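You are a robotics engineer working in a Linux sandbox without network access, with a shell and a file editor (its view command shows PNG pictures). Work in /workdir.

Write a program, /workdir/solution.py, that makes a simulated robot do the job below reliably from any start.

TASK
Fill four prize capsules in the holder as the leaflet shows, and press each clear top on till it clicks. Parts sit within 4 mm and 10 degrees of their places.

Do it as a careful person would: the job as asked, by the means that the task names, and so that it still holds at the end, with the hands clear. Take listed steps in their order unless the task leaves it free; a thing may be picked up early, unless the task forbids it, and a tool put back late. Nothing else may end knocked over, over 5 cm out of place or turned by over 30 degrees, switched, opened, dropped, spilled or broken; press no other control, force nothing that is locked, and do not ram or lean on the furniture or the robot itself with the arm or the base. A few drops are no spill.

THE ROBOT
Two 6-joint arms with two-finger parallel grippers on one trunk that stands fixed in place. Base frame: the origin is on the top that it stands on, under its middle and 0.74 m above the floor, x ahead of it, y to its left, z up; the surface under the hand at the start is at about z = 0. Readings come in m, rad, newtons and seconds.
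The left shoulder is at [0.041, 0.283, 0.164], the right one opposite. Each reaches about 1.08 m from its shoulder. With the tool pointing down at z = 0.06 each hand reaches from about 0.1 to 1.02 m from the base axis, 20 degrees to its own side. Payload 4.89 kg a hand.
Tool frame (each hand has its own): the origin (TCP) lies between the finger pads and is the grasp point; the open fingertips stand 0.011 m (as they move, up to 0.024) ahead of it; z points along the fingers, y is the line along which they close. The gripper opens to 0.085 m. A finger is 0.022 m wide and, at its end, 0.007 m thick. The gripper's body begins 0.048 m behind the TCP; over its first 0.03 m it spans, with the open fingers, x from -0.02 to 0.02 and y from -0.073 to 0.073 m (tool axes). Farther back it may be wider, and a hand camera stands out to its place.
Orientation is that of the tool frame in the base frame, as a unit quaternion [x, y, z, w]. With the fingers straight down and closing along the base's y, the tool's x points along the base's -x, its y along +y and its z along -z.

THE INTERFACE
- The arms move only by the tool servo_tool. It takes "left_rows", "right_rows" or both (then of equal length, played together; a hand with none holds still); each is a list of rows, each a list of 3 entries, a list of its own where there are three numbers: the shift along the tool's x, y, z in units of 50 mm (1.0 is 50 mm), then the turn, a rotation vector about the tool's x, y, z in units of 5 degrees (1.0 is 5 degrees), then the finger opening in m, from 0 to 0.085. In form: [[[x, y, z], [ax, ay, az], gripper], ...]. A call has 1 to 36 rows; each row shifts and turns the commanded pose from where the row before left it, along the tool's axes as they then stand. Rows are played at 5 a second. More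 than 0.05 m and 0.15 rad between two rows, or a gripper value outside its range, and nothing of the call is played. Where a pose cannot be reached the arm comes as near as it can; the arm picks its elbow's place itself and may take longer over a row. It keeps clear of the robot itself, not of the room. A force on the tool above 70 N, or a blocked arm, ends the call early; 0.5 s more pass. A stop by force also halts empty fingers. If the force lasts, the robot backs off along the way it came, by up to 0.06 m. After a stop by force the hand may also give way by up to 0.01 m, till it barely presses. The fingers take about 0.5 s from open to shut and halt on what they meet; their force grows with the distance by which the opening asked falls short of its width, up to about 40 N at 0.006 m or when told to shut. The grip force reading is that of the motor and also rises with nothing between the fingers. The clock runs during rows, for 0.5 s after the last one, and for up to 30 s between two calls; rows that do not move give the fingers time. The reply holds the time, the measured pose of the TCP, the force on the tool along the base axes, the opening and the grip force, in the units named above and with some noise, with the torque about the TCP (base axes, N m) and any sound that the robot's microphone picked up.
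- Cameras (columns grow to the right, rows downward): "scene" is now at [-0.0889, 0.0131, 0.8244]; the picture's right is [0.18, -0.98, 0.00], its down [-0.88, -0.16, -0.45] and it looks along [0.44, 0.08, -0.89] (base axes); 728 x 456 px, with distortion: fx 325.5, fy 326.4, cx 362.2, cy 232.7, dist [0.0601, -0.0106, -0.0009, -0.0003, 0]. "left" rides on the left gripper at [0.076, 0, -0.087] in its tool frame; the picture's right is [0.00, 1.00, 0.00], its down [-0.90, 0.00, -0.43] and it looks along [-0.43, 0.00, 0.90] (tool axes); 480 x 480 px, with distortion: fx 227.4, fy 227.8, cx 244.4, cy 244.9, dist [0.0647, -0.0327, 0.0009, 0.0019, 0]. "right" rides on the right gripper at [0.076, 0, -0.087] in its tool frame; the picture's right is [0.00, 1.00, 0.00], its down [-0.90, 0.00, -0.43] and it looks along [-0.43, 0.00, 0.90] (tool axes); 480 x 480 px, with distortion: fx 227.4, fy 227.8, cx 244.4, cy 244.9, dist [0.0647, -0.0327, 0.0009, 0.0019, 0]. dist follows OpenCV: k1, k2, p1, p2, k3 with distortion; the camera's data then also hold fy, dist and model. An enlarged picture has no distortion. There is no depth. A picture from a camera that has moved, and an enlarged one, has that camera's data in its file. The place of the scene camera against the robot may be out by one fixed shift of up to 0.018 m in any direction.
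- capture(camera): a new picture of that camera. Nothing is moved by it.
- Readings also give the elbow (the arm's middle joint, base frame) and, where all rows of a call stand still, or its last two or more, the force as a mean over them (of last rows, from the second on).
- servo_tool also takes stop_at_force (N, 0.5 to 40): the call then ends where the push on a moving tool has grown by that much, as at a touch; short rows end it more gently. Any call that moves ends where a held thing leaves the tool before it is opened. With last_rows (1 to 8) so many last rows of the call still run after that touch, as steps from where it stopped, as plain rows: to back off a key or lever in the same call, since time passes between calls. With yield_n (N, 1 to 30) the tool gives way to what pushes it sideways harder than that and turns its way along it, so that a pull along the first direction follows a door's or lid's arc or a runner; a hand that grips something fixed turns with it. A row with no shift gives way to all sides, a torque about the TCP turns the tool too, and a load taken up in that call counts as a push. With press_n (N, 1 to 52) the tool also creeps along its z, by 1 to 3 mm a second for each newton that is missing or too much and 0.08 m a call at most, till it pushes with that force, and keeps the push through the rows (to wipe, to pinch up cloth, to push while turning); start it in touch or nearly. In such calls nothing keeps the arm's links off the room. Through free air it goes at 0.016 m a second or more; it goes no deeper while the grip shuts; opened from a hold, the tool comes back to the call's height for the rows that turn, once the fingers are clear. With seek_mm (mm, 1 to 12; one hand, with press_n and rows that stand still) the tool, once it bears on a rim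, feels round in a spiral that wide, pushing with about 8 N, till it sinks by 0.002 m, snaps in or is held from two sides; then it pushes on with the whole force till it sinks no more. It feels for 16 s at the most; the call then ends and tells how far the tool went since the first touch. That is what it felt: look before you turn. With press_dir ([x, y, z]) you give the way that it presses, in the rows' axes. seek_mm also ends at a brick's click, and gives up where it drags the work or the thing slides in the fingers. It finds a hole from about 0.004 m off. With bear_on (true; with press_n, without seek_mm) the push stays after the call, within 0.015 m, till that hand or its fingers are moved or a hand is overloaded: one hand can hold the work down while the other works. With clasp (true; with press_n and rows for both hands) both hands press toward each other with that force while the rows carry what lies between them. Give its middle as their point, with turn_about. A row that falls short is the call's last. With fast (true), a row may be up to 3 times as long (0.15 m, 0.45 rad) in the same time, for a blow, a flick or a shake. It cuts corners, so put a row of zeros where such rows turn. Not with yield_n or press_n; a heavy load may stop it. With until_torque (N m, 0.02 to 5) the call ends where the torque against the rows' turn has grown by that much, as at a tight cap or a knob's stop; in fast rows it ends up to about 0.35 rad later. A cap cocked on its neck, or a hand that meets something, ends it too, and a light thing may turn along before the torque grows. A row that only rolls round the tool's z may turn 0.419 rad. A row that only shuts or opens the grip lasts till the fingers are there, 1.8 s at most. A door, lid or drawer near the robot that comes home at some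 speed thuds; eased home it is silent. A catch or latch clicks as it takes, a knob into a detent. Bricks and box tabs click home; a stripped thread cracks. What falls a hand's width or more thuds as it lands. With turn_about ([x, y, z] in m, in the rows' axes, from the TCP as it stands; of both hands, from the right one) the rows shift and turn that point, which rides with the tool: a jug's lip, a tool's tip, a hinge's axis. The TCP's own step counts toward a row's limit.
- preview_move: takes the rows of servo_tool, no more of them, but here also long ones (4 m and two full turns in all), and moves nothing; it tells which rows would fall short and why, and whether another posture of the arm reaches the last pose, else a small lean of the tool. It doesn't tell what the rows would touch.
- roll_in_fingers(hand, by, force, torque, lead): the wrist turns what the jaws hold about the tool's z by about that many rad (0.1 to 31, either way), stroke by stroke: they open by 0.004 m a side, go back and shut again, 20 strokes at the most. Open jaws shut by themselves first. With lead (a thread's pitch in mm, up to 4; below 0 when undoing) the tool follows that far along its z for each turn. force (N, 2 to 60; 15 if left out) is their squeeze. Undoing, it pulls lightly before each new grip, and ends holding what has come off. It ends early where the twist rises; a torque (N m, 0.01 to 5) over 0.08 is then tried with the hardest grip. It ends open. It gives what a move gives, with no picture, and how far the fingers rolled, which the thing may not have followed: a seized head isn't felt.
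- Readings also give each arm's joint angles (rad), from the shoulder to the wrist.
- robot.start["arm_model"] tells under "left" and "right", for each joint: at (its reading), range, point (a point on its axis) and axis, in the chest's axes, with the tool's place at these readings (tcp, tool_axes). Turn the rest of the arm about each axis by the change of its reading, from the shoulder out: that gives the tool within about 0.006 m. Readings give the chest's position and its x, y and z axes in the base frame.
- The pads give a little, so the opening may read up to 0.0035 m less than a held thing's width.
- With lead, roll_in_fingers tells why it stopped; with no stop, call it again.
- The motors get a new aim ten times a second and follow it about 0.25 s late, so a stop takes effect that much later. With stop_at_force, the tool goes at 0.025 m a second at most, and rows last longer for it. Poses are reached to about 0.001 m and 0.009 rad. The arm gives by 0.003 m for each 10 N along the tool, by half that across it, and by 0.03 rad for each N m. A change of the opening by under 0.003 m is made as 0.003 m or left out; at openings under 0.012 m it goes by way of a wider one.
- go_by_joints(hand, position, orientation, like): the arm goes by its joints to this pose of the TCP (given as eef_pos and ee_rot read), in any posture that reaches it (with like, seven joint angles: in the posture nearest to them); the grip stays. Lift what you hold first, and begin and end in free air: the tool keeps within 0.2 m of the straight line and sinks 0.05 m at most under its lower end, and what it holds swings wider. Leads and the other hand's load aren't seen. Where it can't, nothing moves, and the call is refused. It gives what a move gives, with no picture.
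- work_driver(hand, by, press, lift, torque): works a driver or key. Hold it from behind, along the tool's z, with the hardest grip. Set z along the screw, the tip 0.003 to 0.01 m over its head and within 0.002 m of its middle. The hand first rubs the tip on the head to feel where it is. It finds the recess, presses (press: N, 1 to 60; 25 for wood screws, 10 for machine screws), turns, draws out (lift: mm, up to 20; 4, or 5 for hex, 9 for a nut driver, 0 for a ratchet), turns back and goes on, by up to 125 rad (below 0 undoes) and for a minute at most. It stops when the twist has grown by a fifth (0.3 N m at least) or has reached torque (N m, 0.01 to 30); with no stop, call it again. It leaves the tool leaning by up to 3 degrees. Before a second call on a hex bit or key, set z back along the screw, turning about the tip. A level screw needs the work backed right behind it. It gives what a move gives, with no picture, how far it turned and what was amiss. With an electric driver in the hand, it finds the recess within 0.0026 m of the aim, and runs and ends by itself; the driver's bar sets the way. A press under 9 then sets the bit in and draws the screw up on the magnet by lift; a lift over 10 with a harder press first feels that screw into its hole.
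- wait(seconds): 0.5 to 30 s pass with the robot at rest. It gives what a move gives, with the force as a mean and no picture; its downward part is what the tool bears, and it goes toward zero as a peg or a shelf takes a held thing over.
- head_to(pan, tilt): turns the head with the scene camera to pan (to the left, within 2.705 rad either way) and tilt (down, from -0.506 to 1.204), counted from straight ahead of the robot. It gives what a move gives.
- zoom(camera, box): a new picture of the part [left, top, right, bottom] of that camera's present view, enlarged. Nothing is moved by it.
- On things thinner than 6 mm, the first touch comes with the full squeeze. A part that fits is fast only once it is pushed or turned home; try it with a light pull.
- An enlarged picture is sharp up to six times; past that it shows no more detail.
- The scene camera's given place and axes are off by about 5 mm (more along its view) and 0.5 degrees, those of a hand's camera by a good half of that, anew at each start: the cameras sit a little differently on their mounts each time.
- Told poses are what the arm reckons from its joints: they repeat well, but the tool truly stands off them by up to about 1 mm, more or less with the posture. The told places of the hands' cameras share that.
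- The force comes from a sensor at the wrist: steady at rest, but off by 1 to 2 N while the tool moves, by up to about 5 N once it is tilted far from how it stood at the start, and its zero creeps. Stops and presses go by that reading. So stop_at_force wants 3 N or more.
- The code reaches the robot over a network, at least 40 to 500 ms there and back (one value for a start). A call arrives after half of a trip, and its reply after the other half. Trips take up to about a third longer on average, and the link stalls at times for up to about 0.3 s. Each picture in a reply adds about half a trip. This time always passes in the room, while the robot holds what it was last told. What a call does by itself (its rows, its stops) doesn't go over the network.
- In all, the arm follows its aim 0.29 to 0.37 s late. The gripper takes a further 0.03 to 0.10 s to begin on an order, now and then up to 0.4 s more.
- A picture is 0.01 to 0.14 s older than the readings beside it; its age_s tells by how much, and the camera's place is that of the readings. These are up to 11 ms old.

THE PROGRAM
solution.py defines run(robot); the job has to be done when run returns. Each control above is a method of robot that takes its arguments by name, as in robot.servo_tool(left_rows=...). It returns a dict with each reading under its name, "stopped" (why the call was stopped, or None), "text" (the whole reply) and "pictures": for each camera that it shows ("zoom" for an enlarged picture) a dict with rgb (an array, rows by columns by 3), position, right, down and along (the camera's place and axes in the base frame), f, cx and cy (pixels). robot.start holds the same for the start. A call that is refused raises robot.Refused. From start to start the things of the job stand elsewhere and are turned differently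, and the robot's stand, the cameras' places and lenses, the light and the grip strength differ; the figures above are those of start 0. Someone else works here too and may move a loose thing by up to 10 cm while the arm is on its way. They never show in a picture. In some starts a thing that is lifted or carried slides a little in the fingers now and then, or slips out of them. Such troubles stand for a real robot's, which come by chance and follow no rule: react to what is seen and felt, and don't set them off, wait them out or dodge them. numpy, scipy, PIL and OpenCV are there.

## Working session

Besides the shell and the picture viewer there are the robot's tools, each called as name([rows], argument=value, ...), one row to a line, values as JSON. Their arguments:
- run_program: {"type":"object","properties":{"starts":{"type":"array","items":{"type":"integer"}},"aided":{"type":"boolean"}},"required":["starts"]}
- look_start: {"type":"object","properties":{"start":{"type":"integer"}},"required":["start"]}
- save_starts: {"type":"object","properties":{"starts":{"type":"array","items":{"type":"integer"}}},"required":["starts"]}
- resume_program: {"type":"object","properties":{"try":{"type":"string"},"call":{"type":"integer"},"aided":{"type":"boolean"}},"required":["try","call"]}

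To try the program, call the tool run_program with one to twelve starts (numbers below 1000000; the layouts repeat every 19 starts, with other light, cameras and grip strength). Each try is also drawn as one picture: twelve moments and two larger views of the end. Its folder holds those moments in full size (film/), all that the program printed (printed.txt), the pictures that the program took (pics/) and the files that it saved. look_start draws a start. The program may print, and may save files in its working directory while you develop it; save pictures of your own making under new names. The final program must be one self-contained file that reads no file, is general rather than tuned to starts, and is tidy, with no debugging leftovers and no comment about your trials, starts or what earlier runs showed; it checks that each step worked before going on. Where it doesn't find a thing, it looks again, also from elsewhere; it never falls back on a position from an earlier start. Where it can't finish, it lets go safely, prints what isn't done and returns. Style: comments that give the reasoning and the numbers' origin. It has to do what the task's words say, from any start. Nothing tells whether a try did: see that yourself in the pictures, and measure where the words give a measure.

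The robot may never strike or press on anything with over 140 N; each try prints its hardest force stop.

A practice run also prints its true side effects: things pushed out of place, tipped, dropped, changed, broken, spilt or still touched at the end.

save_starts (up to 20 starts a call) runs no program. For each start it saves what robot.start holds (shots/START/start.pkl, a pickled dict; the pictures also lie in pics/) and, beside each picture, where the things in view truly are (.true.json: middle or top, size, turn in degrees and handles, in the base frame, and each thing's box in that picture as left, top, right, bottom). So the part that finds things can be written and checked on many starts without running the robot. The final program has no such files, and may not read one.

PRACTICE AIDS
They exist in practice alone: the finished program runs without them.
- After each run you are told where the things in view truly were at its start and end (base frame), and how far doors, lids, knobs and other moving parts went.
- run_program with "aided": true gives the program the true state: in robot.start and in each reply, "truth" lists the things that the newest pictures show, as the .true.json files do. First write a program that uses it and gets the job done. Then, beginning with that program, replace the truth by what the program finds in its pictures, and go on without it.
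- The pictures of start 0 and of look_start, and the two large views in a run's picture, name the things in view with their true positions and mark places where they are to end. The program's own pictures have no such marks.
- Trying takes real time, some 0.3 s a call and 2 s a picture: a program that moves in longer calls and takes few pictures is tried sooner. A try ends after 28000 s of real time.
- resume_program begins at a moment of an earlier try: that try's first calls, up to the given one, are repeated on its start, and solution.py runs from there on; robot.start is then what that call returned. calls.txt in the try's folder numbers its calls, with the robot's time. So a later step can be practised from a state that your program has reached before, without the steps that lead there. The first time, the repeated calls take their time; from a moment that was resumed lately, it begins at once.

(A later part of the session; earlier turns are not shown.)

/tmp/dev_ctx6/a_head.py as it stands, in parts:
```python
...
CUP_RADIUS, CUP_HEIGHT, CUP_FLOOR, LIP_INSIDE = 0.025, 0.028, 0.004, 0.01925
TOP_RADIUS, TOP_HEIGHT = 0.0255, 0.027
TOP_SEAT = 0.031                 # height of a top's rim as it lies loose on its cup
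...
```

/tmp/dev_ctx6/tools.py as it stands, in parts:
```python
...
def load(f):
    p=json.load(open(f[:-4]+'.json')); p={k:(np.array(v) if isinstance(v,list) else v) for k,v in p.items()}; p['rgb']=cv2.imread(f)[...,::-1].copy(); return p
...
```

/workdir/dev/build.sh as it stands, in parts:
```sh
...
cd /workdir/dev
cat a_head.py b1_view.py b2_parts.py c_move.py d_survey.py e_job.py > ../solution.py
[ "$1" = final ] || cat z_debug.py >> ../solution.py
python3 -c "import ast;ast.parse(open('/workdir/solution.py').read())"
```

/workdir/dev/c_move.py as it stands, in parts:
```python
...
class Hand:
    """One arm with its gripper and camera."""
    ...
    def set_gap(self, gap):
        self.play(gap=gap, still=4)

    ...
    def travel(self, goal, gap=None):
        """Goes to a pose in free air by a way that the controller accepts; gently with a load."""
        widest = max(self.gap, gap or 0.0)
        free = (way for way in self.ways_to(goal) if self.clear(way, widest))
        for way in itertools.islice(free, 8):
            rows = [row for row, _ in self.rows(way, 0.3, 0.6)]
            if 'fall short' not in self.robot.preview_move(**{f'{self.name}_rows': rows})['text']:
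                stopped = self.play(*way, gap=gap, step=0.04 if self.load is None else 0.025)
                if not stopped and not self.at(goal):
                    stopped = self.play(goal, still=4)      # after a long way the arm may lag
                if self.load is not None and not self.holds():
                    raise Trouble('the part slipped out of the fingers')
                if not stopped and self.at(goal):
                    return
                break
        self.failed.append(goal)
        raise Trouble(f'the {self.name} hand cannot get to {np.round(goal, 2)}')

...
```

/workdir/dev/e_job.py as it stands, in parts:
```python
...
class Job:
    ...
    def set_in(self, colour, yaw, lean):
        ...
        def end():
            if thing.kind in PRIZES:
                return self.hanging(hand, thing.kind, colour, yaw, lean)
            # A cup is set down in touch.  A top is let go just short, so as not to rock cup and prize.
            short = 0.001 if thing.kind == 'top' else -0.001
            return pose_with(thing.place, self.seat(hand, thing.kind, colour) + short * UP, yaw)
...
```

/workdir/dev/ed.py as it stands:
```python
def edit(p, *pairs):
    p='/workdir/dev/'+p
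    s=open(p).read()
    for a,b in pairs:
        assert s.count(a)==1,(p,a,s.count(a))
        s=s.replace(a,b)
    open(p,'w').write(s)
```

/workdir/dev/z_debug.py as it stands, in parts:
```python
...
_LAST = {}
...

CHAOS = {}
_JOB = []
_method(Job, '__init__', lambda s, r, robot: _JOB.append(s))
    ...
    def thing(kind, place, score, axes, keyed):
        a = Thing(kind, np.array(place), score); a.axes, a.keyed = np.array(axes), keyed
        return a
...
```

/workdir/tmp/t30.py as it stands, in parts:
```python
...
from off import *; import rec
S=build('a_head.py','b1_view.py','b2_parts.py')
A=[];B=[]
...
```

resume_program(try="050_start116", call=355, aided=true)

```text
start 116: the program ran to its end; ended at 1214 s after 346 calls; force stops 0; side effects: none; picture: runs/054_start116/film.png
truly, at the start (base frame, m): capsule cup middle [0.216, 0.116, 0.014], turned -112.0 degrees; dice prize middle [0.053, -0.076, 0.009], turned -115.0 degrees; capsule cup middle [0.133, 0.248, 0.014], turned 101.0 degrees; heart prize middle [0.206, -0.266, 0.008], turned -17.0 degrees; capsule cup middle [0.304, 0.184, 0.014], turned 59.0 degrees; flower prize middle [0.149, 0.132, 0.008], turned 51.0 degrees; capsule cup middle [0.337, 0.331, 0.014], turned -172.0 degrees; star prize middle [0.254, -0.1, 0.008], turned 29.0 degrees; capsule top middle [0.384, -0.311, 0.014], turned 148.0 degrees; capsule top middle [0.052, -0.132, 0.014], turned -99.0 degrees; capsule top middle [0.311, -0.2, 0.014], turned 53.0 degrees; capsule top middle [0.059, -0.226, 0.014], turned -125.0 degrees; leaflet middle [0.485, 0.017, 0.133], turned -88.0 degrees; twine reel middle [0.52, 0.48, 0.03], turned -180.0 degrees; twine reel middle [0.52, -0.48, 0.03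], turned -100.0 degrees
truly, at the end (base frame, m): capsule cup middle [0.148, 0.042, 0.022], turned -114.0 degrees; dice prize middle [0.148, 0.042, 0.021], turned -91.0 degrees; capsule cup middle [0.148, -0.041, 0.022], turned 31.0 degrees; heart prize middle [0.147, -0.041, 0.02], turned -86.0 degrees; capsule cup middle [0.232, 0.042, 0.022], turned 58.0 degrees; flower prize middle [0.234, 0.042, 0.02], turned -91.0 degrees; capsule cup middle [0.232, -0.042, 0.022], turned -173.0 degrees; star prize middle [0.234, -0.043, 0.02], turned -89.0 degrees; capsule top middle [0.148, -0.041, 0.044], turned -173.0 degrees; capsule top middle [0.232, 0.042, 0.044], turned -100.0 degrees; capsule top middle [0.232, -0.042, 0.044], turned 62.0 degrees; capsule top middle [0.148, 0.042, 0.044], turned -36.0 degrees; case cover middle [0.292, 0.688, 0.058], turned -90.0 degrees; twine reel middle [0.51, 0.59, 0.03], turned -140.0 degrees; twine reel middle [0.52, -0.48, 0.03], turned -100.0 degrees
```

```bash
cd /workdir; grep -v "held\|servo\|veil" runs/054_start116/log.txt | cut -c1-150
```

```text
[361 629s]  lie top r [0.052, -0.132, 0.014] q 0.82 err [0.3, -0.4, 0.0] tilt 0/0
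[364 635s]  lie top r [0.052, -0.133, 0.014] q 0.88 err [-0.1, -0.8, 0.0] tilt 0/0
[367 640s]  lie top r [0.052, -0.133, 0.014] q 0.82 err [0.0, -0.7, 0.0] tilt 0/0
[367 640s] pick top right [0.052, -0.133, 0.023, -0.524, 0.0]
[379 665s]  put short 0.5 [-0.4, 0.1, 0.2] [0.233, 0.041, 0.054, -0.524, 0.0]
[384 671s]  under flower q 0.51 off 0.7 turn 2 err [-0.3, -0.9, -0.0] yaw -1 tilt 0/0
[384 671s] CHAOS blind
[387 675s] pick top right [0.232, 0.04, 0.054, -0.873, 0.0]
[393 686s]  aside 0.0
[398 700s]  put short 1.6 [-0.1, -0.1, 1.5] [0.217, -0.179, 0.022, -0.873, 0.0]
[403 706s]  cup yellow True err [-0.0, -1.0, 0.0] tilt 0/0
[403 706s]  lie flower r [0.232, 0.041, 0.019] q 0.79 err [-0.9, -0.5, -0.0] yaw -0 tilt 0/0
[406 711s]  lie top r [0.217, -0.18, 0.014] q 0.91 err [-0.2, -0.7, 0.0] tilt 0/0
[406 711s] pick top right [0.217, -0.18, 0.023, -0.873, 0.0]
[418 734s]  put short 0.7 [0.3, 0.6, 0.2] [0.233, 0.041, 0.054, -0.873, 0.0]
[423 740s]  under flower q 0.49 off 0.5 turn 1 err [-0.5, -0.7, -0.0] yaw 0 tilt 0/0
[429 751s]   TEXT heard: snap
[433 757s]  lie top r [0.311, -0.201, 0.014] q 0.94 err [-0.1, -1.0, 0.0] tilt 0/0
[433 757s] pick top right [0.311, -0.201, 0.023, -0.873, 0.0]
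[445 778s]  put short 0.5 [-0.2, 0.5, -0.0] [0.233, -0.043, 0.054, -0.698, 0.0]
[450 785s]  under star q 0.78 off 0.5 turn 1 err [-0.1, -0.9, -0.0] yaw -1 tilt 0/0
[450 785s] CHAOS blind
[453 788s] pick top right [0.232, -0.043, 0.054, -0.698, 0.0]
[459 800s]  aside 0.0
[464 811s]  put short 0.8 [0.6, -0.4, -0.2] [0.259, -0.158, 0.022, -0.698, 0.0]
[469 818s]  cup green True err [-0.4, -1.3, 0.0] tilt 0/0
[469 818s]  lie star r [0.23, -0.044, 0.019] q 0.91 err [-0.8, -1.1, -0.0] yaw 71 tilt 0/0
[469 818s]  nudge [-2.3, -0.8] 5
[479 831s]  cup green True err [-0.1, -0.9, 0.0] tilt 0/0
[479 831s]  lie star r [0.232, -0.043, 0.019] q 0.91 err [-0.9, -1.3, -0.0] yaw 0 tilt 0/0
[482 835s]  lie top r [0.259, -0.159, 0.014] q 0.90 err [-0.1, -1.2, 0.0] tilt 0/0
[482 835s] pick top right [0.259, -0.159, 0.023, -0.524, 0.0]
[494 856s]  put short 0.4 [0.2, 0.3, -0.2] [0.233, -0.043, 0.055, -0.524, 0.0]
[499 862s]  under star q 0.79 off 0.1 turn -2 err [-0.5, -1.3, -0.0] yaw 1 tilt 0/0
[505 873s]   TEXT heard: snap
[509 880s]  lie top r [0.059, -0.228, 0.013] q 0.78 err [0.2, -1.7, -0.0] tilt 0/0
[512 889s]  lie top r [0.059, -0.227, 0.014] q 0.93 err [-0.2, -1.2, 0.0] tilt 0/0
[515 893s]  lie top r [0.059, -0.227, 0.014] q 0.92 err [-0.2, -1.2, 0.0] tilt 0/0
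[515 893s] pick top right [0.059, -0.228, 0.025, 1.745, 0.3]
[521 905s]  aside 0.3
[526 916s]  put short 1.0 [0.3, 0.7, 0.6] [0.112, -0.158, 0.024, 1.745, 0.3]
[531 924s]  lie top r [0.111, -0.157, 0.014] q 0.89 err [0.2, -1.1, 0.0] tilt 0/0
[531 924s] pick top right [0.111, -0.157, 0.023, 1.745, 0.0]
[543 945s]  put short 0.3 [0.2, 0.0, -0.1] [0.147, 0.043, 0.055, 2.443, 0.0]
[548 952s]  under die q 0.45 off 3.5 turn 20 err [0.2, -0.8, -0.0] yaw 89 tilt 0/90
[548 952s] CHAOS blind
[551 957s] pick top right [0.148, 0.04, 0.054, 2.443, 0.0]
[557 968s]  aside 0.0
[562 981s]  put short 1.3 [0.2, 0.4, 1.3] [0.258, -0.157, 0.022, 2.443, 0.0]
[567 988s]  cup pink True err [0.1, -1.2, 0.0] tilt 0/0
[567 988s]  lie die r [0.147, 0.038, 0.021] q 0.84 err [0.2, -0.9, -0.0] yaw 91 tilt 90/90
[567 988s]  nudge [-1.2, -2.7] 20
Trying again: the right hand cannot get to [0.15 0.04 0.07 1.92 0.  ].
[567 988s] RECOVER [0.135, 0.077, 0.079, 1.92, 0.0] 
[570 992s] note 1 top(0.38,-0.31)1.1 top(0.26,-0.16)1.0 die(0.15,0.04)1.0
[573 996s]  cup pink True err [0.0, -1.4, 0.0] tilt 0/0
[573 996s]  lie die r [0.147, 0.038, 0.021] q 0.89 err [0.0, -1.3, -0.0] yaw 180 tilt 90/90
[573 996s]  nudge [-1.4, -3.1] 21
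[583 1010s]  cup pink True err [0.1, -1.1, 0.0] tilt 0/0
[583 1010s]  lie die r [0.148, 0.041, 0.021] q 0.87 err [-0.1, -1.4, -0.0] yaw 90 tilt 90/90
[586 1015s]  lie top r [0.257, -0.158, 0.013] q 0.93 err [0.3, -1.6, -0.0] tilt 0/0
[586 1015s] pick top right [0.257, -0.158, 0.023, 1.571, 0.0]
[600 1044s]  put short 0.6 [0.6, 0.2, 0.0] [0.149, 0.04, 0.054, 2.443, 0.0]
[605 1051s]  under die q 0.67 off 0.8 turn 1 err [0.2, -1.0, -0.0] yaw 90 tilt 90/90
[611 1062s]   TEXT heard: snap
[615 1069s]  lie top r [0.384, -0.313, 0.014] q 0.94 err [-0.4, -1.7, 0.0] tilt 0/0
[615 1069s] pick top right [0.384, -0.313, 0.023, 1.571, 0.0]
[627 1092s]  put short 0.2 [-0.1, -0.1, -0.2] [0.151, -0.042, 0.054, 2.269, 0.0]
[632 1098s]  under heart q 0.75 off 3.1 turn -4 err [0.5, -0.9, -0.0] yaw 1 tilt 0/0
[632 1098s] CHAOS blind
[635 1102s] pick top right [0.148, -0.043, 0.054, 2.618, 0.0]
[641 1113s]  aside 0.0
[646 1125s]  put short 0.6 [-0.4, 0.4, 0.2] [0.258, -0.157, 0.022, 2.618, 0.0]
[651 1132s]  cup blue True err [0.4, -1.1, 0.0] tilt 0/0
[651 1132s]  lie heart r [0.146, -0.048, 0.019] q 0.83 err [0.9, -1.3, -0.0] yaw -1 tilt 0/0
[651 1132s]  nudge [-2.5, -5.0] -10
[661 1146s]  cup blue True err [0.4, -0.7, 0.0] tilt 0/0
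[661 1146s]  lie heart r [0.147, -0.045, 0.019] q 0.86 err [0.6, -1.4, -0.0] yaw -3 tilt 0/0
[661 1146s]  nudge [-1.8, -2.2] 2
[671 1159s]  cup blue True err [0.4, -1.2, 0.0] tilt 0/0
[671 1159s]  lie heart r [0.148, -0.044, 0.019] q 0.86 err [0.1, -0.9, -0.0] yaw -2 tilt 0/0
[674 1163s]  lie top r [0.257, -0.158, 0.014] q 0.93 err [0.5, -1.8, 0.0] tilt 0/0
[674 1163s] pick top right [0.257, -0.158, 0.023, 2.793, 0.0]
[686 1185s]  put short 0.5 [0.4, -0.1, 0.1] [0.146, -0.041, 0.055, 2.793, 0.0]
[691 1191s]  under heart q 0.73 off 1.5 turn -6 err [1.0, -1.7, -0.0] yaw 2 tilt 0/0
[696 1200s]   TEXT heard: snap
All four capsules are filled and closed. But the die lies wrong side up in its cup, out of the fingers' reach.
[700 1213s] end
[0 0s] VERDICT h 1.4 4, d 1.0 -1, s 1.3 1, f 0.9 -1, BAD pink dice 1.0 yaw -1 tilt 90
```

```bash
cd /workdir; cat dev/off.py; for r in 0.0256 0.0257 0.0258; do mkdir -p /tmp/v$r; sed "s/TOP_RADIUS, TOP_HEIGHT = 0.0255/TOP_RADIUS, TOP_HEIGHT = $r/" dev/a_head.py > dev/a_tmp$r.py; (sed "s/'a_head.py'/'a_tmp$r.py'/" tmp/t30.py > /tmp/v$r/t.py; python3 /tmp/v$r/t.py 050 048 > /tmp/v$r/out; echo $r; tail -2 /tmp/v$r/out; awk '/dz/{s+=$NF;n++}END{print s/n}' /tmp/v$r/out) > /tmp/v$r/res & done; wait; cat /tmp/v0*/res; rm dev/a_tmp*
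```

```text
import sys,os,glob,json,pickle,time,importlib.util,numpy as np,cv2
sys.path.insert(0,'/workdir/dev')
from tools import load,grid
np.set_printoptions(suppress=True,linewidth=200,precision=4)
def build(*names):
    src=''.join(open('/workdir/dev/'+n).read() for n in names); open('/workdir/tmp/built.py','w').write(src)
    spec=importlib.util.spec_from_file_location('built','/workdir/tmp/built.py'); S=importlib.util.module_from_spec(spec); spec.loader.exec_module(S); return S
class FakeHand:
    def __init__(s,side): s.side=side; s.pose=None; s.mount=np.zeros(6); s.grey=np.full(3,180.)
def survey(S,run):
    V=[]
    for side,n in ((1,'left'),(-1,'right')):
        h=FakeHand(side); vs=[S.View(load(f),h) for f in sorted(glob.glob(f'{run}/pics/*_{n}.png'))[1:5]]
        h.grey=np.median(np.concatenate([v.rgb[:270].reshape(-1,3) for v in vs]),0); V+=vs
    return V
0.0256
0.0257
0.0258
[-0.42  0.04] [0.55 0.52] [0.68 1.33 1.92]
[-0.4  -0.01] [0.45 0.43] [0.59 1.14 1.44]
-0.457143Traceback (most recent call last):
Traceback (most recent call last):
  File "/tmp/v0.0256/t.py", line 11, in <module>
    v=view(); _,place,axes,tool=args
  File "/tmp/v0.0257/t.py", line 11, in <module>
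    v=view(); _,place,axes,tool=args
  File "/workdir/dev/rec.py", line 18, in <lambda>
    yield tag,n,(lambda pic=pic,n=n,h=h: S.View(dict(pic,rgb=cv2.imread(files[n])[...,::-1].copy()),h)),args,truth
                                         ^^^^^^
  File "/workdir/dev/rec.py", line 18, in <lambda>
    yield tag,n,(lambda pic=pic,n=n,h=h: S.View(dict(pic,rgb=cv2.imread(files[n])[...,::-1].copy()),h)),args,truth
                                         ^^^^^^
AttributeError: module 'built' has no attribute 'View'
AttributeError: module 'built' has no attribute 'View'
awk: cmd. line:1: fatal: division by zero attempted
awk: cmd. line:1: fatal: division by zero attempted
```

```bash
cd /workdir; r=0.02563; sed "s/TOP_RADIUS, TOP_HEIGHT = 0.0255/TOP_RADIUS, TOP_HEIGHT = $r/" dev/a_head.py > dev/a_tmp.py; sed "s/'a_head.py'/'a_tmp.py'/" tmp/t30.py > /tmp/t.py; python3 /tmp/t.py 050 048 > /tmp/out; tail -2 /tmp/out; awk '/dz/{s+=$NF;n++}END{print s/n}' /tmp/out; rm dev/a_tmp.py; grep -n "TOP_RADIUS" dev/[a-e]*.py | cut -c1-170
```

```text
[-0.    0.04] [0.54 0.52] [0.62 1.07 1.59]
[ 0.02 -0.01] [0.44 0.42] [0.59 0.91 1.09]
0.0942857
dev/a_head.py:34:TOP_RADIUS, TOP_HEIGHT = 0.0255, 0.027
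dev/b2_parts.py:67:    dome = turned_body((TOP_RADIUS, 0), *[(TOP_RADIUS * np.cos(a), 0.007 + 0.02 * np.sin(a))
dev/b2_parts.py:71:    models['top'] = Model(dome, 0, [over], 2 * TOP_RADIUS, -0.0095, (dome,))
dev/d_survey.py:167:                + [(ring_middle(self.holder, colour), TOP_RADIUS, top) for colour, top in self.built.items()])
```

```bash
cd /workdir/dev; cat > /tmp/e1.py <<'E'
from ed import edit
edit('a_head.py',("TOP_RADIUS, TOP_HEIGHT = 0.0255","TOP_RADIUS, TOP_HEIGHT = 0.0256"))
edit('e_job.py',("short = 0.001 if thing.kind == 'top' else -0.001","short = 0.0007 if thing.kind == 'top' else -0.001"))
edit('c_move.py',("""        widest = max(self.gap, gap or 0.0)
""","""        if gap is not None and gap < self.gap - 0.035:
            self.set_gap(gap)       # the goal may have no room for the fingers as wide as they are
        widest = max(self.gap, gap or 0.0)
"""))
edit('z_debug.py',("""CHAOS = {}
""","""_play = Hand.play


def _play_log(self, *poses, **k):
    r = _play(self, *poses, **k)
    if k.get('stop_at_force') == 5:
        open('land.txt', 'a').write(f"{_LAST['n']} {self.name} {self.load.kind if self.load else '-'} {k['step']} {bool(r)} {np.round((self.place - poses[-1][:3]) * 1e3, 2).tolist()} {np.round(poses[-1], 4).tolist()}\\n")
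    return r


Hand.play = _play_log
CHAOS = {}
"""))
E
PYTHONPATH=. python3 /tmp/e1.py; ./build.sh
```

```text
(no output)
```

run_program(starts=[111,113,121,122,123,124,125,126,127,128], aided=true)

```text
start 111: the program ran to its end; ended at 1121 s after 901 calls; force stops 0; side effects: none; picture: runs/055_start111/film.png
truly, at the start (base frame, m): capsule cup middle [0.31, 0.29, 0.014], turned 133.0 degrees; dice prize middle [0.305, 0.032, 0.009], turned 4.0 degrees; capsule cup middle [0.414, 0.062, 0.014], turned -64.0 degrees; heart prize middle [0.365, -0.217, 0.008], turned 8.0 degrees; capsule cup middle [0.197, 0.141, 0.014], turned 157.0 degrees; flower prize middle [0.296, 0.216, 0.008], turned 71.0 degrees; capsule cup middle [0.106, 0.004, 0.014], turned -172.0 degrees; capsule top middle [0.403, -0.134, 0.014], turned -52.0 degrees; capsule top middle [0.258, -0.215, 0.014], turned -120.0 degrees; capsule top middle [0.356, -0.47, 0.014], turned 167.0 degrees; capsule top middle [0.115, -0.274, 0.014], turned 171.0 degrees; leaflet middle [0.585, -0.116, 0.133], turned -89.0 degrees; twine reel middle [0.62, -0.58, 0.03], turned -100.0 degrees; twine reel middle [0.62, 0.38, 0.03], turned 180.0 degrees
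truly, at the end (base frame, m): capsule cup middle [0.31, 0.29, 0.014], turned 133.0 degrees; dice prize middle [0.305, 0.032, 0.009], turned 4.0 degrees; capsule cup middle [0.414, 0.062, 0.014], turned -64.0 degrees; heart prize middle [0.365, -0.217, 0.008], turned 8.0 degrees; capsule cup middle [0.197, 0.141, 0.014], turned 157.0 degrees; flower prize middle [0.296, 0.216, 0.008], turned 71.0 degrees; capsule cup middle [0.106, 0.004, 0.014], turned -172.0 degrees; star prize middle [0.208, -0.485, 0.008], turned 134.0 degrees; capsule top middle [0.403, -0.134, 0.014], turned -52.0 degrees; capsule top middle [0.258, -0.215, 0.014], turned -120.0 degrees; capsule top middle [0.356, -0.47, 0.014], turned 167.0 degrees; capsule top middle [0.115, -0.274, 0.014], turned 171.0 degrees; twine reel middle [0.62, -0.58, 0.03], turned -100.0 degrees

start 113: the program ran to its end; ended at 763 s after 497 calls; force stops 0; side effects: none; picture: runs/055_start113/film.png
truly, at the start (base frame, m): capsule cup middle [0.144, 0.022, 0.014], turned -95.0 degrees; capsule cup middle [0.361, 0.165, 0.014], turned 156.0 degrees; heart prize middle [0.119, -0.076, 0.008], turned -27.0 degrees; capsule cup middle [0.423, 0.059, 0.014], turned -163.0 degrees; flower prize middle [0.293, 0.351, 0.008], turned -129.0 degrees; capsule cup middle [0.46, 0.361, 0.014], turned -99.0 degrees; star prize middle [0.357, -0.303, 0.008], turned 60.0 degrees; capsule top middle [0.274, -0.355, 0.014], turned 43.0 degrees; capsule top middle [0.151, -0.215, 0.014], turned -135.0 degrees; capsule top middle [0.405, -0.107, 0.014], turned -137.0 degrees; capsule top middle [0.226, -0.069, 0.014], turned 16.0 degrees; leaflet middle [0.581, 0.053, 0.133], turned -91.0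 degrees; twine reel middle [0.62, -0.43, 0.03], turned -100.0 degrees; twine reel middle [0.62, 0.53, 0.03], turned 180.0 degrees
truly, at the end (base frame, m): capsule cup middle [0.248, 0.092, 0.022], turned -95.0 degrees; dice prize middle [0.248, 0.092, 0.021], turned -90.0 degrees; capsule cup middle [0.248, 0.008, 0.022], turned 157.0 degrees; heart prize middle [0.248, 0.009, 0.02], turned -94.0 degrees; capsule cup middle [0.332, 0.092, 0.022], turned -162.0 degrees; flower prize middle [0.335, 0.093, 0.02], turned -89.0 degrees; capsule cup middle [0.332, 0.008, 0.022], turned -99.0 degrees; capsule top middle [0.248, 0.008, 0.044], turned 43.0 degrees; capsule top middle [0.248, 0.092, 0.044], turned -136.0 degrees; capsule top middle [0.332, 0.008, 0.044], turned -137.0 degrees; capsule top middle [0.332, 0.092, 0.044], turned 16.0 degrees; case cover middle [0.392, 0.738, 0.058], turned -90.0 degrees; drip board middle [0.251, 0.76, 0.003], turned -90.0 degrees; twine reel middle [0.61, 0.64, 0.03], turned -140.0 degrees; twine reel middle [0.62, 0.53, 0.03], turned 180.0 degrees

start 121: the program ran to its end; ended at 970 s after 627 calls; force stops 0; side effects: none; picture: runs/055_start121/film.png
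truly, at the start (base frame, m): capsule cup middle [0.378, 0.124, 0.014], turned 148.0 degrees; dice prize middle [0.159, 0.094, 0.009], turned 150.0 degrees; capsule cup middle [0.218, 0.058, 0.014], turned 102.0 degrees; heart prize middle [0.42, -0.243, 0.008], turned -51.0 degrees; capsule cup middle [0.163, -0.203, 0.014], turned 6.0 degrees; flower prize middle [0.198, -0.026, 0.008], turned 19.0 degrees; capsule cup middle [0.256, 0.276, 0.014], turned -87.0 degrees; capsule top middle [0.294, -0.287, 0.014], turned 80.0 degrees; capsule top middle [0.189, -0.291, 0.014], turned 175.0 degrees; capsule top middle [0.422, -0.004, 0.014], turned -148.0 degrees; capsule top middle [0.275, -0.422, 0.014], turned -141.0 degrees; leaflet middle [0.586, -0.156, 0.133], turned -91.0 degrees; twine reel middle [0.62, -0.58, 0.03], turned -100.0 degrees; twine reel middle [0.62, 0.38, 0.03], turned 180.0 degrees
truly, at the end (base frame, m): capsule cup middle [0.248, -0.058, 0.022], turned 150.0 degrees; dice prize middle [0.247, -0.057, 0.021], turned -88.0 degrees; capsule cup middle [0.248, -0.142, 0.022], turned 102.0 degrees; heart prize middle [0.248, -0.142, 0.02], turned -93.0 degrees; capsule cup middle [0.333, -0.058, 0.022], turned 2.0 degrees; flower prize middle [0.334, -0.06, 0.02], turned -90.0 degrees; capsule cup middle [0.332, -0.142, 0.022], turned -107.0 degrees; star prize middle [0.333, -0.142, 0.02], turned -92.0 degrees; capsule top middle [0.332, -0.142, 0.044], turned 81.0 degrees; capsule top middle [0.248, -0.058, 0.044], turned -166.0 degrees; capsule top middle [0.333, -0.058, 0.044], turned -148.0 degrees; capsule top middle [0.248, -0.142, 0.044], turned -92.0 degrees; case cover middle [0.392, 0.588, 0.058], turned -90.0 degrees; drip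 board middle [0.251, 0.61, 0.003], turned -90.0 degrees; taper case middle [0.257, 0.85, 0.007], turned -90.0 degrees; taper insert middle [0.375, 0.85, 0.008], turned -90.0 degrees

start 122: the program ran to its end; ended at 768 s after 491 calls; force stops 0; side effects: none; picture: runs/055_start122/film.png
truly, at the start (base frame, m): capsule cup middle [0.343, 0.021, 0.014], turned 48.0 degrees; dice prize middle [0.179, 0.119, 0.009], turned 175.0 degrees; capsule cup middle [0.258, 0.314, 0.014], turned -37.0 degrees; heart prize middle [0.362, -0.253, 0.008], turned 47.0 degrees; capsule cup middle [0.351, 0.114, 0.014], turned -2.0 degrees; flower prize middle [0.382, 0.222, 0.008], turned 168.0 degrees; capsule cup middle [0.269, 0.126, 0.014], turned -161.0 degrees; star prize middle [0.356, -0.146, 0.008], turned 65.0 degrees; capsule top middle [0.096, -0.003, 0.014], turned 41.0 degrees; capsule top middle [0.329, -0.404, 0.014], turned 121.0 degrees; capsule top middle [0.075, -0.177, 0.014], turned 85.0 degrees; leaflet middle [0.512, -0.094, 0.133], turned -90.0 degrees; twine reel middle [0.57, -0.53, 0.03], turned -100.0 degrees
truly, at the end (base frame, m): capsule cup middle [0.198, -0.008, 0.022], turned 49.0 degrees; dice prize middle [0.199, -0.008, 0.021], turned -92.0 degrees; capsule cup middle [0.198, -0.092, 0.022], turned -67.0 degrees; heart prize middle [0.199, -0.092, 0.02], turned -89.0 degrees; capsule cup middle [0.282, -0.008, 0.022], turned -41.0 degrees; flower prize middle [0.283, -0.007, 0.02], turned -90.0 degrees; capsule cup middle [0.282, -0.092, 0.022], turned -161.0 degrees; star prize middle [0.283, -0.091, 0.02], turned -90.0 degrees; capsule top middle [0.282, -0.008, 0.044], turned 41.0 degrees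; capsule top middle [0.198, -0.008, 0.044], turned -1.0 degrees; capsule top middle [0.198, -0.092, 0.044], turned 121.0 degrees; capsule top middle [0.282, -0.092, 0.044], turned 85.0 degrees; case cover middle [0.342, 0.638, 0.058], turned -90.0 degrees; twine reel middle [0.56, 0.54, 0.03], turned -140.0 degrees; twine reel middle [0.57, -0.53, 0.03], turned -100.0 degrees; twine reel middle [0.57, 0.43, 0.03], turned 180.0 degrees

start 123: the program ran to its end; ended at 751 s after 522 calls; force stops 0; side effects: none; picture: runs/055_start123/film.png
truly, at the start (base frame, m): capsule cup middle [0.096, 0.054, 0.014], turned -147.0 degrees; dice prize middle [0.371, -0.236, 0.009], turned -158.0 degrees; capsule cup middle [0.228, -0.158, 0.014], turned -80.0 degrees; heart prize middle [0.132, -0.108, 0.008], turned -31.0 degrees; capsule cup middle [0.31, -0.165, 0.014], turned -88.0 degrees; flower prize middle [0.39, -0.124, 0.008], turned 153.0 degrees; capsule cup middle [0.272, 0.338, 0.014], turned 42.0 degrees; star prize middle [0.159, 0.08, 0.008], turned -174.0 degrees; capsule top middle [0.172, -0.351, 0.014], turned -137.0 degrees; capsule top middle [0.29, -0.342, 0.014], turned -176.0 degrees; capsule top middle [0.368, -0.321, 0.014], turned -161.0 degrees; capsule top middle [0.081, -0.21, 0.014], turned -9.0 degrees; leaflet middle [0.534, -0.021, 0.133], turned -90.0 degrees; twine reel middle [0.57, 0.43, 0.03], turned 180.0 degrees; twine reel middle [0.57, -0.53, 0.03], turned -100.0 degrees
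truly, at the end (base frame, m): capsule cup middle [0.199, -0.008, 0.022], turned -148.0 degrees; dice prize middle [0.199, -0.008, 0.021], turned -90.0 degrees; capsule cup middle [0.198, -0.092, 0.022], turned -81.0 degrees; heart prize middle [0.198, -0.092, 0.02], turned -88.0 degrees; capsule cup middle [0.283, -0.008, 0.022], turned -89.0 degrees; flower prize middle [0.283, -0.008, 0.02], turned -91.0 degrees; capsule cup middle [0.281, -0.092, 0.022], turned 30.0 degrees; star prize middle [0.283, -0.093, 0.02], turned -91.0 degrees; capsule top middle [0.199, -0.008, 0.044], turned -137.0 degrees; capsule top middle [0.198, -0.092, 0.044], turned -177.0 degrees; capsule top middle [0.281, -0.092, 0.044], turned -161.0 degrees; capsule top middle [0.283, -0.008, 0.044], turned -29.0 degrees; case cover middle [0.342, 0.638, 0.058], turned -90.0 degrees; twine reel middle [0.56, 0.54, 0.03], turned -140.0 degrees; twine reel middle [0.57, -0.53, 0.03], turned -100.0 degrees; twine reel middle [0.57, 0.43, 0.03], turned 180.0 degrees

start 124: the program ran to its end; ended at 1001 s after 608 calls; force stops 0; side effects: none; picture: runs/055_start124/film.png
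truly, at the start (base frame, m): capsule cup middle [0.196, 0.06, 0.014], turned 178.0 degrees; dice prize middle [0.184, 0.187, 0.009], turned 4.0 degrees; capsule cup middle [0.394, -0.153, 0.014], turned 163.0 degrees; heart prize middle [0.318, -0.26, 0.008], turned 104.0 degrees; capsule cup middle [0.292, 0.243, 0.014], turned -7.0 degrees; flower prize middle [0.087, 0.213, 0.008], turned -26.0 degrees; capsule cup middle [0.322, 0.136, 0.014], turned -41.0 degrees; star prize middle [0.261, -0.272, 0.008], turned 31.0 degrees; capsule top middle [0.132, -0.146, 0.014], turned -171.0 degrees; capsule top middle [0.296, -0.408, 0.014], turned 158.0 degrees; capsule top middle [0.414, -0.022, 0.014], turned -69.0 degrees; capsule top middle [0.463, -0.345, 0.014], turned 80.0 degrees; leaflet middle [0.584, -0.074, 0.133], turned -88.0 degrees; twine reel middle [0.62, -0.53, 0.03], turned -100.0 degrees
truly, at the end (base frame, m): capsule cup middle [0.248, -0.007, 0.022], turned 178.0 degrees; dice prize middle [0.248, -0.008, 0.021], turned -89.0 degrees; capsule cup middle [0.248, -0.092, 0.022], turned 163.0 degrees; heart prize middle [0.247, -0.091, 0.02], turned -90.0 degrees; capsule cup middle [0.332, -0.008, 0.022], turned -7.0 degrees; flower prize middle [0.334, -0.008, 0.02], turned -89.0 degrees; capsule cup middle [0.332, -0.092, 0.022], turned -40.0 degrees; star prize middle [0.334, -0.091, 0.02], turned -89.0 degrees; capsule top middle [0.332, -0.092, 0.044], turned -170.0 degrees; capsule top middle [0.248, -0.092, 0.044], turned -143.0 degrees; capsule top middle [0.332, -0.008, 0.044], turned -69.0 degrees; capsule top middle [0.248, -0.007, 0.044], turned 80.0 degrees; case cover middle [0.392, 0.638, 0.058], turned -90.0 degrees;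 twine reel middle [0.61, 0.54, 0.03], turned -140.0 degrees; twine reel middle [0.62, -0.53, 0.03], turned -100.0 degrees; taper case middle [0.257, 0.9, 0.007], turned -90.0 degrees

start 125: the program ran to its end; ended at 798 s after 524 calls; force stops 0; side effects: none; picture: runs/055_start125/film.png
truly, at the start (base frame, m): capsule cup middle [0.307, 0.253, 0.014], turned -103.0 degrees; dice prize middle [0.423, 0.107, 0.009], turned -139.0 degrees; heart prize middle [0.43, 0.0, 0.008], turned -42.0 degrees; capsule cup middle [0.413, 0.388, 0.014], turned 30.0 degrees; flower prize middle [0.406, 0.258, 0.008], turned 28.0 degrees; capsule cup middle [0.398, 0.167, 0.014], turned 2.0 degrees; star prize middle [0.202, 0.243, 0.008], turned 28.0 degrees; capsule top middle [0.344, -0.178, 0.014], turned -138.0 degrees; capsule top middle [0.507, -0.101, 0.014], turned 80.0 degrees; capsule top middle [0.086, 0.078, 0.014], turned -80.0 degrees; capsule top middle [0.281, -0.058, 0.014], turned 84.0 degrees; twine reel middle [0.62, 0.58, 0.03], turned 180.0 degrees; twine reel middle [0.61, 0.69, 0.03], turned -140.0 degrees; leaflet middle [0.577, 0.189, 0.133], turned -92.0 degrees; twine reel middle [0.62, -0.38, 0.03], turned -100.0 degrees; case cover middle [0.392, 0.788, 0.058], turned -90.0 degrees
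truly, at the end (base frame, m): capsule cup middle [0.248, 0.142, 0.022], turned -104.0 degrees; dice prize middle [0.249, 0.142, 0.021], turned -90.0 degrees; capsule cup middle [0.248, 0.058, 0.022], turned -100.0 degrees; heart prize middle [0.248, 0.057, 0.02], turned -91.0 degrees; capsule cup middle [0.333, 0.142, 0.022], turned -152.0 degrees; flower prize middle [0.333, 0.142, 0.02], turned -90.0 degrees; capsule cup middle [0.333, 0.058, 0.022], turned 3.0 degrees; star prize middle [0.333, 0.058, 0.02], turned -90.0 degrees; capsule top middle [0.248, 0.058, 0.044], turned -108.0 degrees; capsule top middle [0.333, 0.058, 0.044], turned 81.0 degrees; capsule top middle [0.333, 0.142, 0.044], turned -80.0 degrees; capsule top middle [0.248, 0.142, 0.044], turned 94.0 degrees; case cover middle [0.392, 0.788, 0.058], turned -90.0 degrees; large flower middle [0.19, -0.89, 0.018], turned -39.0 degrees; twine reel middle [0.62, 0.58, 0.03], turned 180.0 degrees; large flower middle [0.11, -0.85, 0.018], turned -90.0 degrees

start 126: the program ran to its end; ended at 940 s after 549 calls; force stops 0; side effects: none; picture: runs/055_start126/film.png
truly, at the start (base frame, m): capsule cup middle [0.116, 0.097, 0.014], turned -71.0 degrees; dice prize middle [0.387, 0.122, 0.009], turned 38.0 degrees; capsule cup middle [0.176, 0.007, 0.014], turned -52.0 degrees; heart prize middle [0.081, -0.213, 0.008], turned 100.0 degrees; capsule cup middle [0.282, 0.228, 0.014], turned 51.0 degrees; flower prize middle [0.308, 0.399, 0.008], turned -68.0 degrees; capsule cup middle [0.401, 0.038, 0.014], turned 5.0 degrees; star prize middle [0.123, -0.118, 0.008], turned 72.0 degrees; capsule top middle [0.348, -0.16, 0.014], turned 128.0 degrees;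 capsule top middle [0.367, -0.383, 0.014], turned -94.0 degrees; capsule top middle [0.234, 0.128, 0.014], turned -53.0 degrees; capsule top middle [0.349, -0.268, 0.014], turned -35.0 degrees; leaflet middle [0.586, -0.013, 0.133], turned -89.0 degrees; twine reel middle [0.62, -0.48, 0.03], turned -100.0 degrees
truly, at the end (base frame, m): capsule cup middle [0.248, 0.042, 0.022], turned -71.0 degrees; dice prize middle [0.248, 0.042, 0.021], turned -90.0 degrees; capsule cup middle [0.248, -0.042, 0.022], turned -45.0 degrees; heart prize middle [0.248, -0.042, 0.02], turned -90.0 degrees; capsule cup middle [0.332, 0.042, 0.022], turned 52.0 degrees; flower prize middle [0.335, 0.042, 0.02], turned -90.0 degrees; capsule cup middle [0.332, -0.043, 0.022], turned -1.0 degrees; star prize middle [0.332, -0.043, 0.02], turned -88.0 degrees; capsule top middle [0.332, -0.043, 0.044], turned 128.0 degrees; capsule top middle [0.248, -0.042, 0.044], turned -95.0 degrees; capsule top middle [0.332, 0.042, 0.044], turned -53.0 degrees; capsule top middle [0.248, 0.042, 0.044], turned -35.0 degrees; case cover middle [0.392, 0.688, 0.058], turned -90.0 degrees; twine reel middle [0.61, 0.59, 0.03], turned -140.0 degrees

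start 127: the program ran to its end; ended at 815 s after 461 calls; force stops 0; side effects: none; picture: runs/055_start127/film.png
truly, at the start (base frame, m): capsule cup middle [0.422, 0.245, 0.014], turned 154.0 degrees; dice prize middle [0.348, 0.39, 0.009], turned 9.0 degrees; capsule cup middle [0.218, 0.439, 0.014], turned 86.0 degrees; heart prize middle [0.463, -0.206, 0.008], turned 16.0 degrees; capsule cup middle [0.418, 0.14, 0.014], turned -82.0 degrees; flower prize middle [0.44, 0.44, 0.008], turned -9.0 degrees; capsule cup middle [0.133, 0.28, 0.014], turned 84.0 degrees; star prize middle [0.178, 0.179, 0.008], turned -74.0 degrees; capsule top middle [0.144, -0.071, 0.014], turned -132.0 degrees; capsule top middle [0.218, -0.23, 0.014], turned 60.0 degrees; capsule top middle [0.405, -0.021, 0.014], turned 8.0 degrees; capsule top middle [0.113, 0.064, 0.014], turned -81.0 degrees; leaflet middle [0.583, 0.094, 0.133], turned -90.0 degrees; twine reel middle [0.62, -0.38, 0.03], turned -100.0 degrees; twine reel middle [0.62, 0.58, 0.03], turned 180.0 degrees
truly, at the end (base frame, m): capsule cup middle [0.248, 0.142, 0.022], turned 154.0 degrees; dice prize middle [0.248, 0.142, 0.021], turned -90.0 degrees; capsule cup middle [0.248, 0.058, 0.022], turned 28.0 degrees; heart prize middle [0.249, 0.058, 0.02], turned -88.0 degrees; capsule cup middle [0.332, 0.142, 0.022], turned -84.0 degrees; flower prize middle [0.332, 0.143, 0.02], turned -93.0 degrees; capsule cup middle [0.332, 0.058, 0.022], turned 85.0 degrees; star prize middle [0.333, 0.059, 0.02], turned -89.0 degrees; capsule top middle [0.248, 0.142, 0.044], turned -132.0 degrees; capsule top middle [0.248, 0.058, 0.044], turned 60.0 degrees; capsule top middle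 [0.332, 0.142, 0.044], turned 8.0 degrees; capsule top middle [0.332, 0.058, 0.044], turned -81.0 degrees; case cover middle [0.392, 0.788, 0.058], turned -90.0 degrees; drip board middle [0.251, 0.81, 0.003], turned -90.0 degrees; large flower middle [0.19, -0.89, 0.018], turned -39.0 degrees; twine reel middle [0.62, 0.58, 0.03], turned 180.0 degrees

start 128: the program ran to its end; ended at 1539 s after 901 calls; force stops 0; side effects: none; picture: runs/055_start128/film.png
truly, at the start (base frame, m): capsule cup middle [0.228, -0.165, 0.014], turned 164.0 degrees; dice prize middle [0.288, 0.309, 0.009], turned 101.0 degrees; capsule cup middle [0.142, 0.292, 0.014], turned -2.0 degrees; heart prize middle [0.408, 0.002, 0.008], turned 173.0 degrees; capsule cup middle [0.403, 0.166, 0.014], turned -75.0 degrees; flower prize middle [0.234, 0.163, 0.008], turned -167.0 degrees; capsule cup middle [0.466, 0.287, 0.014], turned -47.0 degrees; star prize middle [0.149, -0.328, 0.008], turned -92.0 degrees; capsule top middle [0.135, -0.054, 0.014], turned -34.0 degrees; capsule top middle [0.377, -0.111, 0.014], turned 145.0 degrees; capsule top middle [0.341, -0.232, 0.014], turned 22.0 degrees; capsule top middle [0.43, -0.35, 0.014], turned 122.0 degrees; leaflet middle [0.591, -0.002, 0.133], turned -90.0 degrees; twine reel middle [0.62, 0.48, 0.03], turned 180.0 degrees; twine reel middle [0.62, -0.48, 0.03], turned -100.0 degrees; twine reel middle [0.61, 0.59, 0.03], turned -140.0 degrees
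truly, at the end (base frame, m): capsule cup middle [0.228, -0.165, 0.014], turned 164.0 degrees; dice prize middle [0.288, 0.309, 0.009], turned 101.0 degrees; capsule cup middle [0.247, -0.042, 0.022], turned -1.0 degrees; heart prize middle [0.408, 0.002, 0.008], turned 173.0 degrees; capsule cup middle [0.332, 0.042, 0.022], turned -75.0 degrees; flower prize middle [0.234, 0.163, 0.008], turned -167.0 degrees; capsule cup middle [0.332, -0.042, 0.022], turned -47.0 degrees; star prize middle [0.149, -0.328, 0.008], turned -92.0 degrees; capsule top middle [0.135, -0.054, 0.014], turned -34.0 degrees; capsule top middle [0.377, -0.111, 0.014], turned 145.0 degrees; capsule top middle [0.341, -0.232, 0.014], turned 22.0 degrees; capsule top middle [0.43, -0.35, 0.014], turned 122.0 degrees; case cover middle [0.392, 0.688, 0.058], turned -90.0 degrees; leaflet middle [0.591, -0.002, 0.133], turned -90.0 degrees; twine reel middle [0.61, 0.59, 0.03], turned -140.0 degrees
```

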